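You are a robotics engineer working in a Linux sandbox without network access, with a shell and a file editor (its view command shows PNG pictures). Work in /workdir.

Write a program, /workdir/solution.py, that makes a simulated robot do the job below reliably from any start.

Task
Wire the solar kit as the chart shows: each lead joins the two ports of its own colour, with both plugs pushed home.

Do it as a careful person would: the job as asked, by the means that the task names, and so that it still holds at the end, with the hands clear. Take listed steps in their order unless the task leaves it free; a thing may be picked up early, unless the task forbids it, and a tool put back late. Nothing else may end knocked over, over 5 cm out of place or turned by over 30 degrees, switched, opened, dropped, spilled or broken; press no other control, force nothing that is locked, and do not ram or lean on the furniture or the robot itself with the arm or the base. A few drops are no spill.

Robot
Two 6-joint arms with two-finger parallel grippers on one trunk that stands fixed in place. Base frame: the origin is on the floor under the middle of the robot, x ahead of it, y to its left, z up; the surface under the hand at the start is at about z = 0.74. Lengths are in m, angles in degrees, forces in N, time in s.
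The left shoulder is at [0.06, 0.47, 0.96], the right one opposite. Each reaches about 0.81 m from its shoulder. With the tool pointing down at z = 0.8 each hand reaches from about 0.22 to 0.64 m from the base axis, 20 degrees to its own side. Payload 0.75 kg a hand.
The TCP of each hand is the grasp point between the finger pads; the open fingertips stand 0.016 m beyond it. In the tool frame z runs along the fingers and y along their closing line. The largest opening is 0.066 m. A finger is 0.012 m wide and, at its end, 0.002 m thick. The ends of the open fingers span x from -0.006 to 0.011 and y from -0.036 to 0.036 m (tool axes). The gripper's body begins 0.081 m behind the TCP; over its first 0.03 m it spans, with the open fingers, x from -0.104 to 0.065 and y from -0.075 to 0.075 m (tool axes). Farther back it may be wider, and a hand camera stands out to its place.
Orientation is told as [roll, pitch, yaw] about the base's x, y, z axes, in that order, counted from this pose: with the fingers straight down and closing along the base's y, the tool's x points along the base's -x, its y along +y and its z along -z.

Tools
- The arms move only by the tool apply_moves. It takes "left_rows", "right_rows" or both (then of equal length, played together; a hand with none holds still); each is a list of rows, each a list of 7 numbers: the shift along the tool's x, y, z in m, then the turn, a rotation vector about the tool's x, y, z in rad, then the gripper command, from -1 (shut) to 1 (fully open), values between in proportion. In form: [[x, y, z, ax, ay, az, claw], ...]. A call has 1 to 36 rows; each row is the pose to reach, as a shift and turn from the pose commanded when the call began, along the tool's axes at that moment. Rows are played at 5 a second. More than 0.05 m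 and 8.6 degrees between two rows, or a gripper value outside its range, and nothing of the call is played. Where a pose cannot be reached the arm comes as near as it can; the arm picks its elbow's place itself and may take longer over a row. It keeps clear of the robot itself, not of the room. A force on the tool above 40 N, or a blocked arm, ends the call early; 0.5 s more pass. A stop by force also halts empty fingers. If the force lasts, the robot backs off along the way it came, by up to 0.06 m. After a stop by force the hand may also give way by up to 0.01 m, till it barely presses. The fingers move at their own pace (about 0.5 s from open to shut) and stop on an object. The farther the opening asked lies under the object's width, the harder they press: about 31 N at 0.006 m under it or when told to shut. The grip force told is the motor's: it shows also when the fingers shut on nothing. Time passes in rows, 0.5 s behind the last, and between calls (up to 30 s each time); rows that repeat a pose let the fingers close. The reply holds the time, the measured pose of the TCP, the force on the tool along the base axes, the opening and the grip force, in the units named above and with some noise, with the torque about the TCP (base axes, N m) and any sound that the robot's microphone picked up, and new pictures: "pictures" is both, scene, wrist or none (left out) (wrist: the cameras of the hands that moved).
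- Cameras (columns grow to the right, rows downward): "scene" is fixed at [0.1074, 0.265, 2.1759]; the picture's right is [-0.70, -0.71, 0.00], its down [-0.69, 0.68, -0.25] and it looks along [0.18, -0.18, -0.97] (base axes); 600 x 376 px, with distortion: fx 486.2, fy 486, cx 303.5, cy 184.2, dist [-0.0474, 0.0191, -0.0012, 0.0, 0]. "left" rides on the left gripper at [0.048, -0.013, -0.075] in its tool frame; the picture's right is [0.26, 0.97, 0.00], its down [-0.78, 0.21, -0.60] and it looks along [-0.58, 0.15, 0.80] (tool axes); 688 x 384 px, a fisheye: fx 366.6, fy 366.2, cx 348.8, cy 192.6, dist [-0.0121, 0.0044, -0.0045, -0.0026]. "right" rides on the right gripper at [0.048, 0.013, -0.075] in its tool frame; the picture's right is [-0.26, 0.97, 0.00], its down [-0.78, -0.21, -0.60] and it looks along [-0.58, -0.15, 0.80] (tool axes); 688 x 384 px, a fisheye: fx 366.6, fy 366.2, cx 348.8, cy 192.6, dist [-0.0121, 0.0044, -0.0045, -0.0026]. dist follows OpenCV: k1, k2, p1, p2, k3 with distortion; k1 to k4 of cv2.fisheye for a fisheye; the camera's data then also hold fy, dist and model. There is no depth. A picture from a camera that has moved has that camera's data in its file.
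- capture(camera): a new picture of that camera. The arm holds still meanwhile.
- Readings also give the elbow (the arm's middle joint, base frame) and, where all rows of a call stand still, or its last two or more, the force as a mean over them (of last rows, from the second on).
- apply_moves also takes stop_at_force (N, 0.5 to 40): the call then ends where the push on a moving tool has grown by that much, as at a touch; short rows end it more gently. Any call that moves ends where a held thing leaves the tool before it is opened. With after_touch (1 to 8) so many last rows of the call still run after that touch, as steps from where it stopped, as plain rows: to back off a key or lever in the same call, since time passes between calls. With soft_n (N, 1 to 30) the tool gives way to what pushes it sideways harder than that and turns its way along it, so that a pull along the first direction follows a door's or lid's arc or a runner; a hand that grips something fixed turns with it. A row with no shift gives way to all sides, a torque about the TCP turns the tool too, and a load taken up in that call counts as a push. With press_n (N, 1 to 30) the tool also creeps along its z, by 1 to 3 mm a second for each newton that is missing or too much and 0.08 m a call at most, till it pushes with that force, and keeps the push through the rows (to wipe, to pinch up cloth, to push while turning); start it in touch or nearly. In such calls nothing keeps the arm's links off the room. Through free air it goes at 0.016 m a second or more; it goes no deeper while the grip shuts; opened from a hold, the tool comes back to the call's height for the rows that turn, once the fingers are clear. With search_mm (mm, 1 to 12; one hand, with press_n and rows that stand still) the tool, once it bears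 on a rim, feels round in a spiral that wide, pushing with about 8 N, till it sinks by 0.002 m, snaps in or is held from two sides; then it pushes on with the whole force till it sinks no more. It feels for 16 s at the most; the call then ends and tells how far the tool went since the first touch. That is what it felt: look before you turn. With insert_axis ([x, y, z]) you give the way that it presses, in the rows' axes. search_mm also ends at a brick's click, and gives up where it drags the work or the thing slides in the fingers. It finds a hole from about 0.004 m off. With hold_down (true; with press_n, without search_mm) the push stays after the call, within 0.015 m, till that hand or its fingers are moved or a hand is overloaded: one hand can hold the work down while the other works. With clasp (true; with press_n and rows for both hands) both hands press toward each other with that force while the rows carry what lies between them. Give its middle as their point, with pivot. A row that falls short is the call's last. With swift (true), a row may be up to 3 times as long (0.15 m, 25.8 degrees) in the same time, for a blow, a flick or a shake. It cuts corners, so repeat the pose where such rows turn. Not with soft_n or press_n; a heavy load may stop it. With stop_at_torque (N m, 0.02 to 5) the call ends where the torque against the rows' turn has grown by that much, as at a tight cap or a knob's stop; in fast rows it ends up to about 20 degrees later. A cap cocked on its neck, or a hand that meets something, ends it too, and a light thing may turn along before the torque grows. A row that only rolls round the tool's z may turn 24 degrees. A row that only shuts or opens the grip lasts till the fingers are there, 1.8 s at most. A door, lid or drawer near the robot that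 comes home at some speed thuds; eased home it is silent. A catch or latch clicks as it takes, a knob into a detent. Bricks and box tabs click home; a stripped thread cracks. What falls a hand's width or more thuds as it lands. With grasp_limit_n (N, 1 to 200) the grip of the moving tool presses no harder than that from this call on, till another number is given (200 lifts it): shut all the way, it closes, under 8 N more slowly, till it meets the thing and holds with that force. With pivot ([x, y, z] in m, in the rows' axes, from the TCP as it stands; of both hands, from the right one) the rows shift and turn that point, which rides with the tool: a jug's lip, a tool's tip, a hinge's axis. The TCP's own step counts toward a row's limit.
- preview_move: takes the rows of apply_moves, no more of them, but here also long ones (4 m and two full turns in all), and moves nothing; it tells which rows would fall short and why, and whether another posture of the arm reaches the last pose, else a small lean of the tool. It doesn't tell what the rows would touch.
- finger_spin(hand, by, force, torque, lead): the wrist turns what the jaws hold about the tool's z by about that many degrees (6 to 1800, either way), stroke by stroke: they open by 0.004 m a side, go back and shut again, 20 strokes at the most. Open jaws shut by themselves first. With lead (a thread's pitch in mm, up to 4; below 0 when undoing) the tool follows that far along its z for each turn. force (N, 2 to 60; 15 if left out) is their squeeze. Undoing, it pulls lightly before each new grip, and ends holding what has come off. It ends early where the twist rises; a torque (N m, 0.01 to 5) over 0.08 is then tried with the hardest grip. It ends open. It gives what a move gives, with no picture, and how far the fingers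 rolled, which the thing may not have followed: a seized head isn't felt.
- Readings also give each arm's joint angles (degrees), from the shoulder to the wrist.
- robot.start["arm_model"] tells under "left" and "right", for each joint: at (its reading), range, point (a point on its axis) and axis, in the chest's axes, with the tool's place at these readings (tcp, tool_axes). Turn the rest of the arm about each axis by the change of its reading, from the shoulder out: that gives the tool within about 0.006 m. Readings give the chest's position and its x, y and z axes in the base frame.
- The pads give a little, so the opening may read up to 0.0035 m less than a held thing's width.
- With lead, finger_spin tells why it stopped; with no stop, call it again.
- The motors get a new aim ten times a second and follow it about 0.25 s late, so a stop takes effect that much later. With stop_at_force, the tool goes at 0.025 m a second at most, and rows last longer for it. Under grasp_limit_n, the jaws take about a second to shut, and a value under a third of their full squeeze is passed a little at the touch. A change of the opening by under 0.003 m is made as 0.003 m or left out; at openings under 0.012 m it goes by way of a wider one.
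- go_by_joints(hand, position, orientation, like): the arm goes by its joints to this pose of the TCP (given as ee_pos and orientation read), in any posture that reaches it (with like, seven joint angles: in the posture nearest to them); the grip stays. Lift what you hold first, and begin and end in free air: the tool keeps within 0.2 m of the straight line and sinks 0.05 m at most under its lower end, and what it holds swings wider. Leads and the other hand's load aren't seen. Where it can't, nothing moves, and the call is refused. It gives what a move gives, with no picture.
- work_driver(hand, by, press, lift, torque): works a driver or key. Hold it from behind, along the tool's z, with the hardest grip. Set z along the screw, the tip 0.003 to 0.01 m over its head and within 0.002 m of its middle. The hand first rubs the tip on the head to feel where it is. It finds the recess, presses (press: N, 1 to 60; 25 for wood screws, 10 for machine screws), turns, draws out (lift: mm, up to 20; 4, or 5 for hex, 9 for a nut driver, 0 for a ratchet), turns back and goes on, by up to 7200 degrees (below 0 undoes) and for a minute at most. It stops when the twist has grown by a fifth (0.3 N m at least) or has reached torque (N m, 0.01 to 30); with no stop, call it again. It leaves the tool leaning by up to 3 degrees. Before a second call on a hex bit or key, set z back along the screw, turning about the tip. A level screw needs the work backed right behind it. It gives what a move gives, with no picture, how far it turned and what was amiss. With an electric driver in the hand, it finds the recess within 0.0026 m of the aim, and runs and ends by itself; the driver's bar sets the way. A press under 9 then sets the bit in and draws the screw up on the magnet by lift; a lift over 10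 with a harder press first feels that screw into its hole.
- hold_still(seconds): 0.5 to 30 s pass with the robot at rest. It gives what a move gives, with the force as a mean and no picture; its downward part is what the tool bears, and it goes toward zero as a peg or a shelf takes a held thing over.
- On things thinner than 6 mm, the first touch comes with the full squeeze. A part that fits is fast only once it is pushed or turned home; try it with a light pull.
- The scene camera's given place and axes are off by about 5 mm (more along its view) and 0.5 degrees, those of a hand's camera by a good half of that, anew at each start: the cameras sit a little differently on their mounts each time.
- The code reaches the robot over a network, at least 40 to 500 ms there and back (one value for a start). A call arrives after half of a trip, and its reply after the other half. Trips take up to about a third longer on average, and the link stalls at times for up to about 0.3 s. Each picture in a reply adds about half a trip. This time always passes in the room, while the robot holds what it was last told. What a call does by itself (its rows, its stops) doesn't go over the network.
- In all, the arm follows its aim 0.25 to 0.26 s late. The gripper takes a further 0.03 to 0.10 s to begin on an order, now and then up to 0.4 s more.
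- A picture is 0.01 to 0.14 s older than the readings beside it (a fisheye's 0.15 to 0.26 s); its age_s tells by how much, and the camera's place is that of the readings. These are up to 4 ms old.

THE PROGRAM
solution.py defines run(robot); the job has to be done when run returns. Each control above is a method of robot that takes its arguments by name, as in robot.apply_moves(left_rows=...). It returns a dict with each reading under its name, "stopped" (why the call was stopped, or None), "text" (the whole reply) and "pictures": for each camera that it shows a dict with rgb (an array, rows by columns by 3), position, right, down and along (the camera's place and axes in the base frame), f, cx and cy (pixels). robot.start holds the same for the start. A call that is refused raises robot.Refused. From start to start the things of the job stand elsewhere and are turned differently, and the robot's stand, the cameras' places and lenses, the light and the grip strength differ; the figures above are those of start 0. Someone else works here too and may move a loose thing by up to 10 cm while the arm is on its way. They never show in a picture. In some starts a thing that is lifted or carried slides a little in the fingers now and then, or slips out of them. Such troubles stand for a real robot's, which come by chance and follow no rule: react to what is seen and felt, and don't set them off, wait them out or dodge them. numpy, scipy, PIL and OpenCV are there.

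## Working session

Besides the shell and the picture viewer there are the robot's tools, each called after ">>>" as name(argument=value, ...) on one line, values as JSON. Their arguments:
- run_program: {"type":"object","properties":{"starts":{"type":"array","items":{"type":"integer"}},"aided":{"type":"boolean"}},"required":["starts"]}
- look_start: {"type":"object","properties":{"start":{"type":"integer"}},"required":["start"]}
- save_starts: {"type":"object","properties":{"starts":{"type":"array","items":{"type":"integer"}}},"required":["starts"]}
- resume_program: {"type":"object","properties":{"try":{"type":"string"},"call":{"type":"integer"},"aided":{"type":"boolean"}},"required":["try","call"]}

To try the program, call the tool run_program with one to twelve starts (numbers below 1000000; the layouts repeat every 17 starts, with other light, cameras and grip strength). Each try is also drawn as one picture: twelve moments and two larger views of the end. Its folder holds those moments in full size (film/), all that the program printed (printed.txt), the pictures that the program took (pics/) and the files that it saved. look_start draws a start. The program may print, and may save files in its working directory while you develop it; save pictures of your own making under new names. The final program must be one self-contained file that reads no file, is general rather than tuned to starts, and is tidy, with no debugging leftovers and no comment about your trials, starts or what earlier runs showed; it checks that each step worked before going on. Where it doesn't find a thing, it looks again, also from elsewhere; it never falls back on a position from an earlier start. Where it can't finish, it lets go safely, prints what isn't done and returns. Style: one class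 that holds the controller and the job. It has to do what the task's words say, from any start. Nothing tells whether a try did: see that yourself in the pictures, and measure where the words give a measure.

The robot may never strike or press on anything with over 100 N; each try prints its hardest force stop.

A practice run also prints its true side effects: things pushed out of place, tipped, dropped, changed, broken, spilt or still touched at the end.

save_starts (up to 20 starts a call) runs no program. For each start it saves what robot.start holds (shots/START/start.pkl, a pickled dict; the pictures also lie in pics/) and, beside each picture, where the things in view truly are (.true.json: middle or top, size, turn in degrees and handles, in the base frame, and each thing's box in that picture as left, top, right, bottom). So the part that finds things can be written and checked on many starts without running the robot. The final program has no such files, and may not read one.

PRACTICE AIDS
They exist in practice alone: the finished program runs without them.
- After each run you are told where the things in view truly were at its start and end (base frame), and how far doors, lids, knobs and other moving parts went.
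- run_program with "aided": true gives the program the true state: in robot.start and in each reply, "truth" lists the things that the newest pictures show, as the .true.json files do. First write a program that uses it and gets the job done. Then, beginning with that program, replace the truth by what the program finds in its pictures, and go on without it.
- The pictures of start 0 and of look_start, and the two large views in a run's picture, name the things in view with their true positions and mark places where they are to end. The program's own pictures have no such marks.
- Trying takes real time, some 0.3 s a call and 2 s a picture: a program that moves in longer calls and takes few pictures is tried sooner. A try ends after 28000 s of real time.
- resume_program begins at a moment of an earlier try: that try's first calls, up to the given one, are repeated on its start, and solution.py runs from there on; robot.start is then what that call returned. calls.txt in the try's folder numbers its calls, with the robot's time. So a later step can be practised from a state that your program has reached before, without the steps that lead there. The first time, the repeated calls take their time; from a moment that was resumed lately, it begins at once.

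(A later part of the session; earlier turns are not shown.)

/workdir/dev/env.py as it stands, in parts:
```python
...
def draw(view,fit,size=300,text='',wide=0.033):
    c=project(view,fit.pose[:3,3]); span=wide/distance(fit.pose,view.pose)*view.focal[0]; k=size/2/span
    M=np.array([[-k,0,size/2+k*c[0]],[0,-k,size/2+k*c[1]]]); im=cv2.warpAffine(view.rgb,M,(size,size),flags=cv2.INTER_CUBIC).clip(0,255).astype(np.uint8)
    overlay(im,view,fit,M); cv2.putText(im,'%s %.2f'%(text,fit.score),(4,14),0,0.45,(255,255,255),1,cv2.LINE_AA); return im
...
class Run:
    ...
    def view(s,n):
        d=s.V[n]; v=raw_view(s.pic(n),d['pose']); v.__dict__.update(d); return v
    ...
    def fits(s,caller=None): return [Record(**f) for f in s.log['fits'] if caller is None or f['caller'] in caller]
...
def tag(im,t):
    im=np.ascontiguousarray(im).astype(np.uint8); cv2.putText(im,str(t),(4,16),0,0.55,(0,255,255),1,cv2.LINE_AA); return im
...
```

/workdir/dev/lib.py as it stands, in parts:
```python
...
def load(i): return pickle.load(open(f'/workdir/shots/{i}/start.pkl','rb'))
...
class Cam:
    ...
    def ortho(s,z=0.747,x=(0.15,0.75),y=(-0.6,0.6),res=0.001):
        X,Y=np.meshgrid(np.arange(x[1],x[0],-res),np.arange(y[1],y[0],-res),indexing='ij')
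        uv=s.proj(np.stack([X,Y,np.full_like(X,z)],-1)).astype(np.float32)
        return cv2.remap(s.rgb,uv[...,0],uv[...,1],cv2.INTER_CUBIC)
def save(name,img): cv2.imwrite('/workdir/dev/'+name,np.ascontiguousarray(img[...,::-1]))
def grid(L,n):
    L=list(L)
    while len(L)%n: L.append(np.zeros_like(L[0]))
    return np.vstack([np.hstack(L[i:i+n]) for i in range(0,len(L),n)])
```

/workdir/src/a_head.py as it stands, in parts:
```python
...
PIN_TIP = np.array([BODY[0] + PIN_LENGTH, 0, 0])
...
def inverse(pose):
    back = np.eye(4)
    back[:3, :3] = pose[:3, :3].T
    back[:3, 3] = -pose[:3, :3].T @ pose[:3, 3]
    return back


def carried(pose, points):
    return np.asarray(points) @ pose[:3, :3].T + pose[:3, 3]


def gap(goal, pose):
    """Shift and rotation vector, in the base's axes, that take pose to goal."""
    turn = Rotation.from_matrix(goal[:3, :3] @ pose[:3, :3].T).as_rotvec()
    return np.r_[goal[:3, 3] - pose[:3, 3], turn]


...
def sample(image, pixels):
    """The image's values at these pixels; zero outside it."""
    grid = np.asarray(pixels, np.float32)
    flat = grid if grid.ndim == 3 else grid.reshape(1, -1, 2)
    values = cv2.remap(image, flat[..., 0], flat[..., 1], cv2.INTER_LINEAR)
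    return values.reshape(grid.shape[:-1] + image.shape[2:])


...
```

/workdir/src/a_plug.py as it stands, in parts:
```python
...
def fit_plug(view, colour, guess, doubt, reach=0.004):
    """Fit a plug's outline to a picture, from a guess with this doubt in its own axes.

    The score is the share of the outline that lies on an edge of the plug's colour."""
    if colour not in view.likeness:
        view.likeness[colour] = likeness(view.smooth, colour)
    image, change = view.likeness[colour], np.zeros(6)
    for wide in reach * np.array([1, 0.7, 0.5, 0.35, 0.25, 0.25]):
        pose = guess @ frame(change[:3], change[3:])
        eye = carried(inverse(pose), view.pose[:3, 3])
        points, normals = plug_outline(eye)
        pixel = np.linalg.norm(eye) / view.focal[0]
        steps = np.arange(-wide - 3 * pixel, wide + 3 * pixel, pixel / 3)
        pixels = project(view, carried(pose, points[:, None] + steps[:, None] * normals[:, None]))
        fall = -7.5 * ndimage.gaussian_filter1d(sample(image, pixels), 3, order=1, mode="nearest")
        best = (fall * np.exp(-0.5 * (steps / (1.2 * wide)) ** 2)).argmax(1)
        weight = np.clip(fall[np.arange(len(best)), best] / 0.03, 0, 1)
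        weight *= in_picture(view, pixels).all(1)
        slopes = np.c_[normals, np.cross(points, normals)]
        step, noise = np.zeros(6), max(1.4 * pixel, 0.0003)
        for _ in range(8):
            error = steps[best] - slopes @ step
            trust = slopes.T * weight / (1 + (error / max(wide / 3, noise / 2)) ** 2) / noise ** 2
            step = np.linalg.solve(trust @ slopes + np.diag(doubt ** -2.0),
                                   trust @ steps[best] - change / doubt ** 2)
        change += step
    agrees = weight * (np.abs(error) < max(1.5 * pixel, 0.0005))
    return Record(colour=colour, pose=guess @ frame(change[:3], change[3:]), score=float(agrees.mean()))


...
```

View /workdir/dev/v.png

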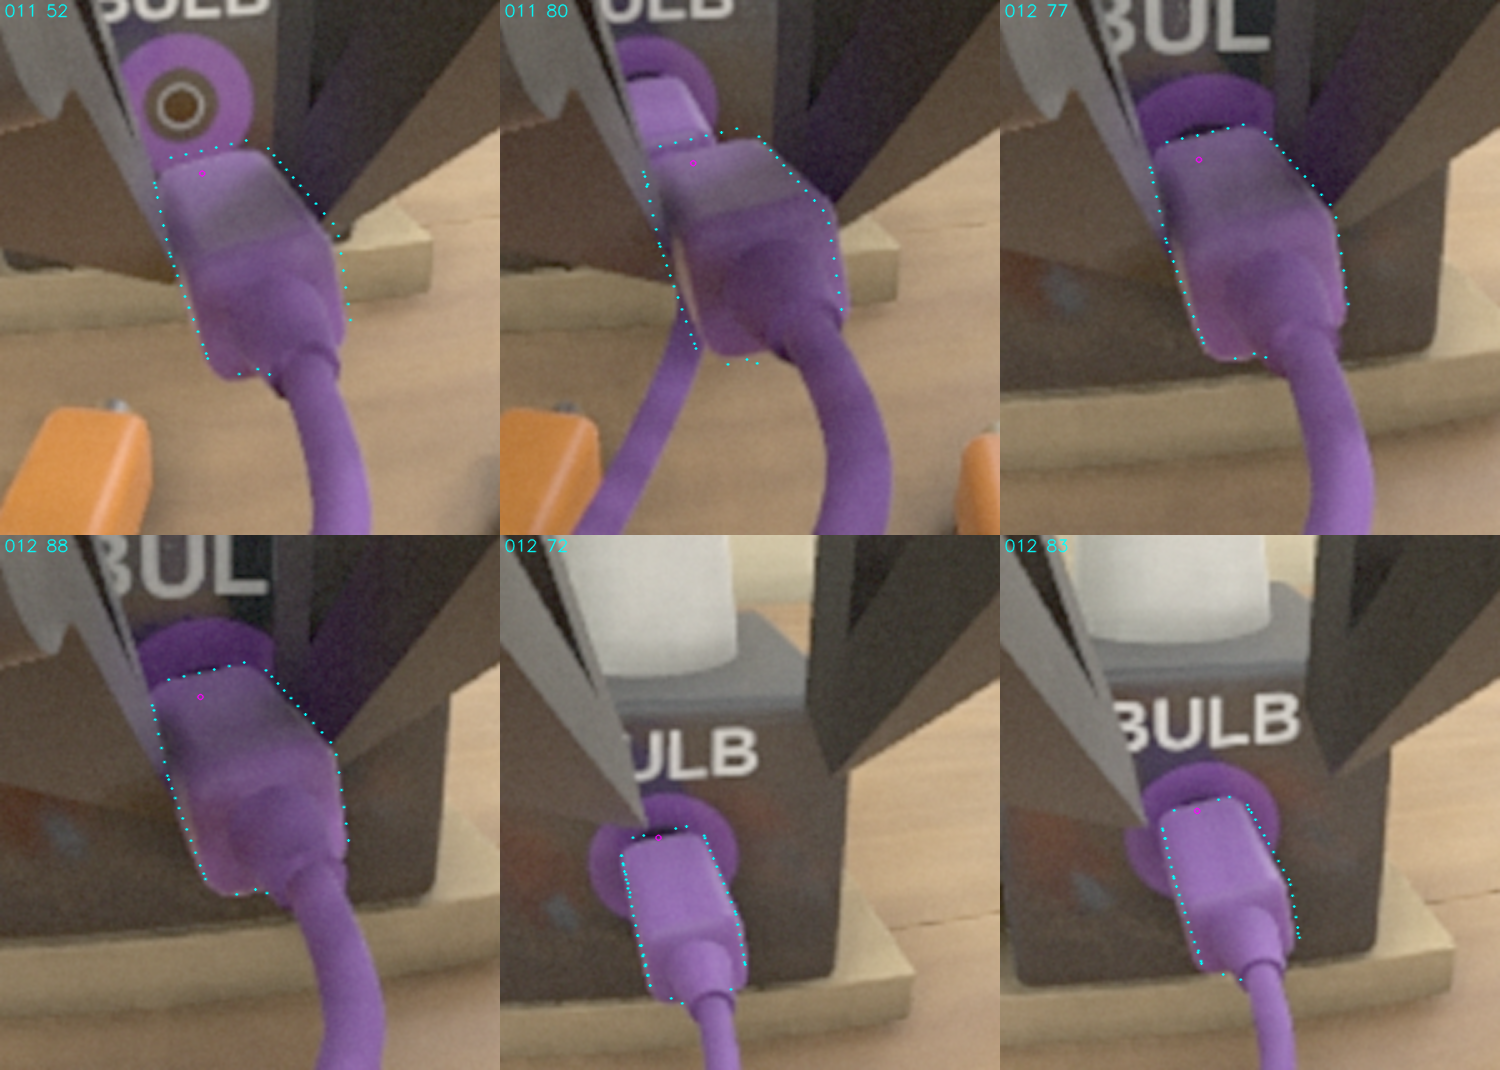

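```bash
cd /workdir && cat > dev/t1.py <<'E'
exec(open('/workdir/dev/env.py').read())
ims=[tag(Cam(load(i)['pictures']['scene']).ortho(x=(0.18,0.56),y=(-0.52,0.52),res=0.0018),i) for i in range(18)]
save('v.png',grid(ims,3))
E
python dev/t1.py
```

```text
(no output)
```

View /workdir/dev/v.png

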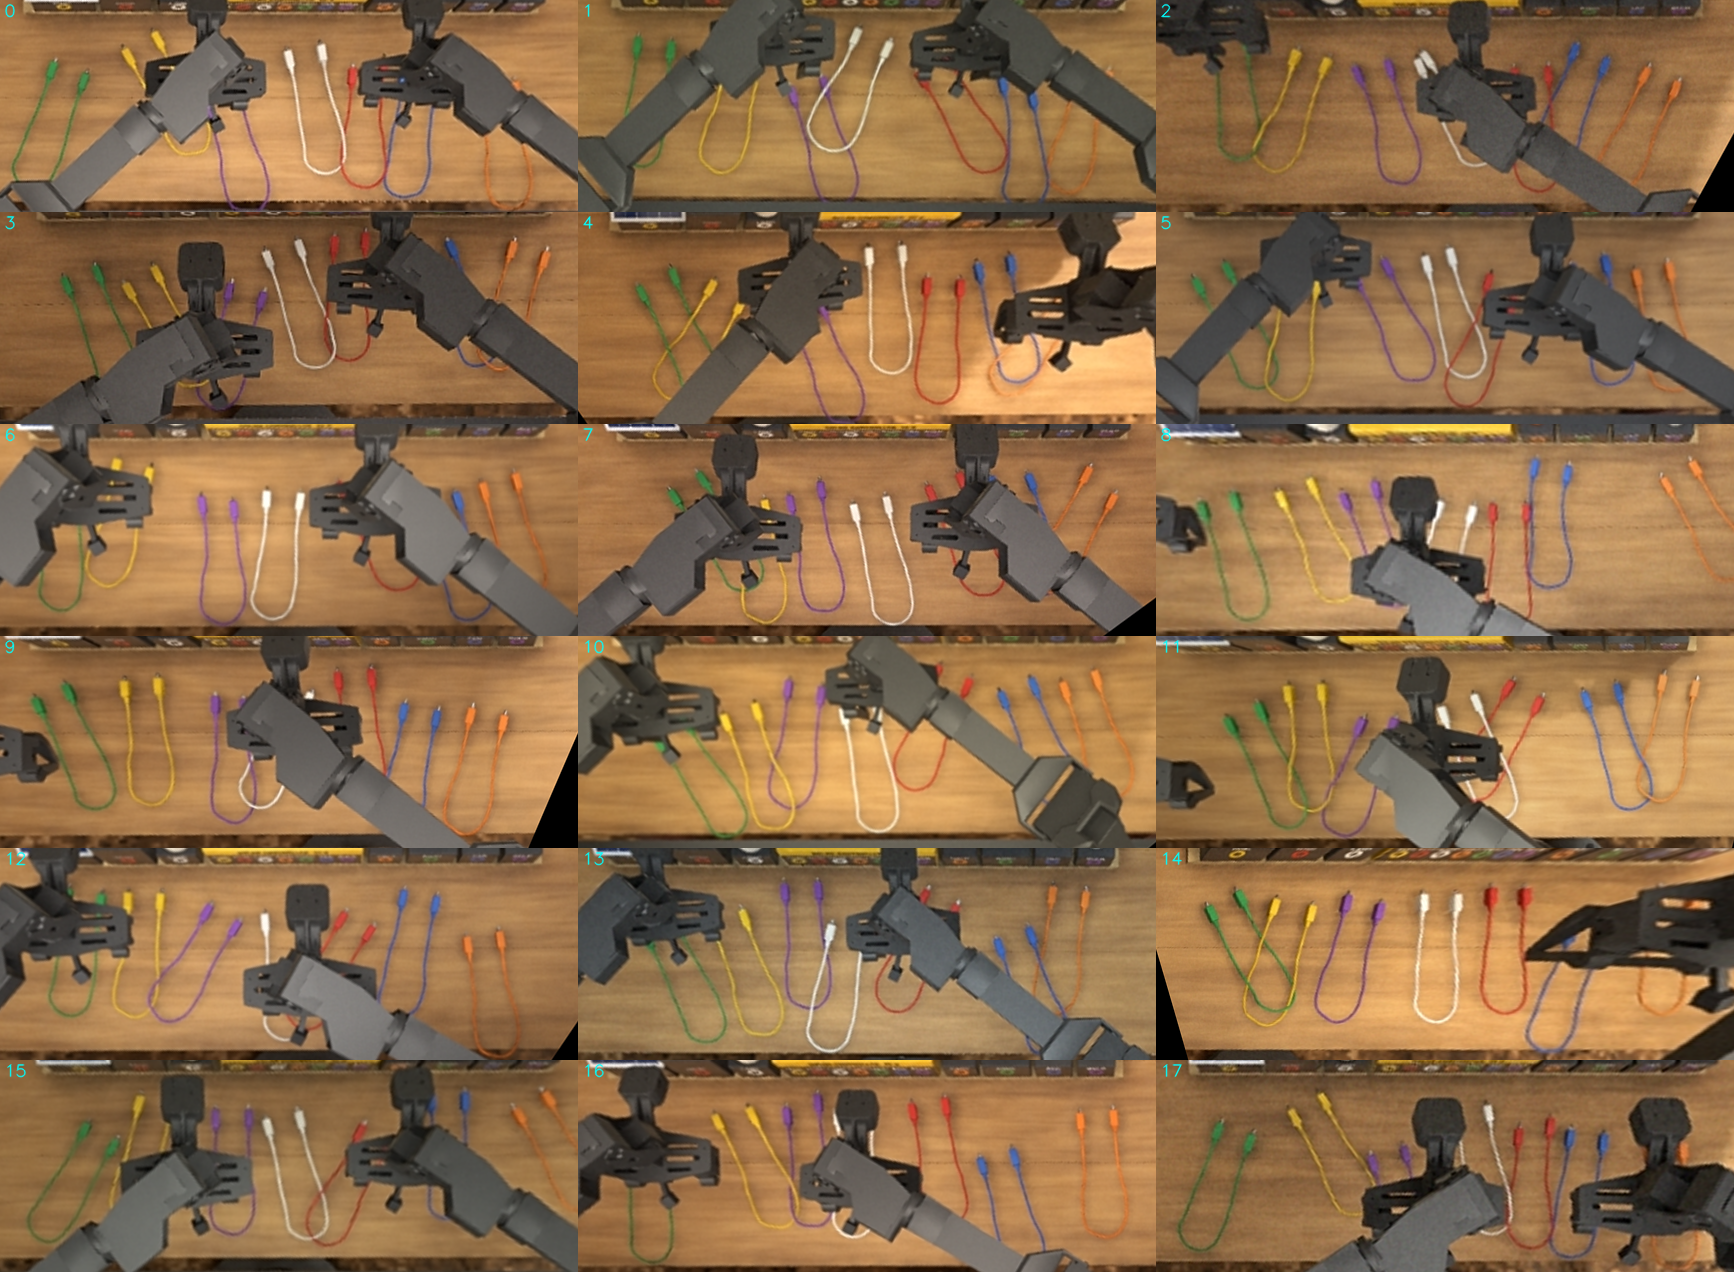

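```bash
cd /workdir && python - <<'E'
s=open('src/a_plug.py').read()
old=s[s.index("        best = (fall * np.exp"):s.index("        weight *= in_picture")]
new='''        best = (fall * np.exp(-0.5 * (steps / (1.2 * wide)) ** 2)).argmax(1)
        weight = np.clip(fall[np.arange(len(best)), best] / 0.03, 0, 1)
        sharp = np.linalg.norm(np.gradient(sample(view.smooth, pixels), axis=1), axis=-1)
        best = (sharp * np.exp(-0.5 * ((steps - steps[best, None]) / (2 * pixel)) ** 2)).argmax(1)
'''
open('src/a_plug.py','w').write(s.replace(old,new))
E
cat > dev/t1.py <<'E'
exec(open('/workdir/dev/env.py').read())
ims=[]
for name in ('011','012'):
  R=Run(name); done=set()
  for f in R.fits(('measure_hold','regrip','pick','insert')):
    if f.n in done: continue
    done.add(f.n); v=R.view(f.n); g=fit_plug(v,f.colour,f.guess,f.doubt)
    for h in (f,g):
        d=gap(inverse(f.guess)@h.pose,np.eye(4)); print(name,f.n,f.caller,'%.2f'%h.score,d[:3]*1000,np.degrees(d[3:]),'tip',(carried(inverse(f.guess)@h.pose,PIN_TIP)-PIN_TIP)*1000)
    ims.append(draw(v,g,400,'%s %d'%(name,f.n)))
save('v.png',grid(ims,4))
E
python dev/t1.py
```

```text
011 45 pick 1.00 [ 1.66  0.27 -1.43] [0.87 1.42 0.27] tip [ 1.65  0.4  -2.05]
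011 45 pick 1.00 [ 0.98  0.17 -1.04] [0.38 1.72 0.14] tip [ 0.96  0.23 -1.79]
011 52 measure_hold 0.53 [ 2.53  0.38 -0.1 ] [-1.43 -7.82  2.09] tip [2.28 1.33 3.29]
011 52 measure_hold 0.58 [ 2.51  0.27 -0.44] [-1.25 -7.55  1.54] tip [2.28 0.97 2.84]
011 68 insert 0.48 [-2.19  0.23  0.11] [-1.23  0.21  0.37] tip [-2.19  0.39  0.02]
011 68 insert 0.72 [-2.21  0.24  0.1 ] [0.2  0.29 0.44] tip [-2.21  0.44 -0.03]
011 74 pick 0.73 [4.27 0.8  1.01] [ 0.42 -0.68  2.98] tip [4.23 2.1  1.31]
011 74 pick 0.72 [3.38 0.67 1.31] [ 0.66 -1.67  3.  ] tip [3.34 1.97 2.05]
011 80 measure_hold 0.51 [-0.64 -0.47  0.47] [1.23 5.02 0.58] tip [-0.74 -0.19 -1.72]
011 80 measure_hold 0.61 [ 1.16 -0.95 -0.57] [0.4  3.74 0.77] tip [ 1.11 -0.6  -2.2 ]
012 72 regrip 0.53 [-1.87 -0.24  0.19] [5.73 0.02 0.32] tip [-1.87 -0.1   0.19]
012 72 regrip 0.64 [-1.67  0.11  0.07] [3.32 0.19 0.83] tip [-1.67  0.47 -0.01]
012 77 regrip 0.63 [-1.5   0.19  0.53] [ 0.79 -0.61 -0.96] tip [-1.51 -0.23  0.79]
012 77 regrip 0.76 [-0.49  0.09 -0.12] [ 0.58 -0.38 -0.94] tip [-0.49 -0.32  0.05]
012 83 regrip 0.53 [0.8  0.21 0.07] [ 1.33 -0.05 -0.33] tip [0.8  0.06 0.09]
012 83 regrip 0.72 [ 0.41  0.64 -0.02] [0.45 0.1  0.08] tip [ 0.41  0.68 -0.07]
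012 88 regrip 0.74 [-1.79  0.42  0.75] [1.25 0.53 0.31] tip [-1.79  0.56  0.52]
012 88 regrip 0.82 [ 0.09  0.21 -0.3 ] [ 1.11 -1.05  0.4 ] tip [0.08 0.38 0.16]
```

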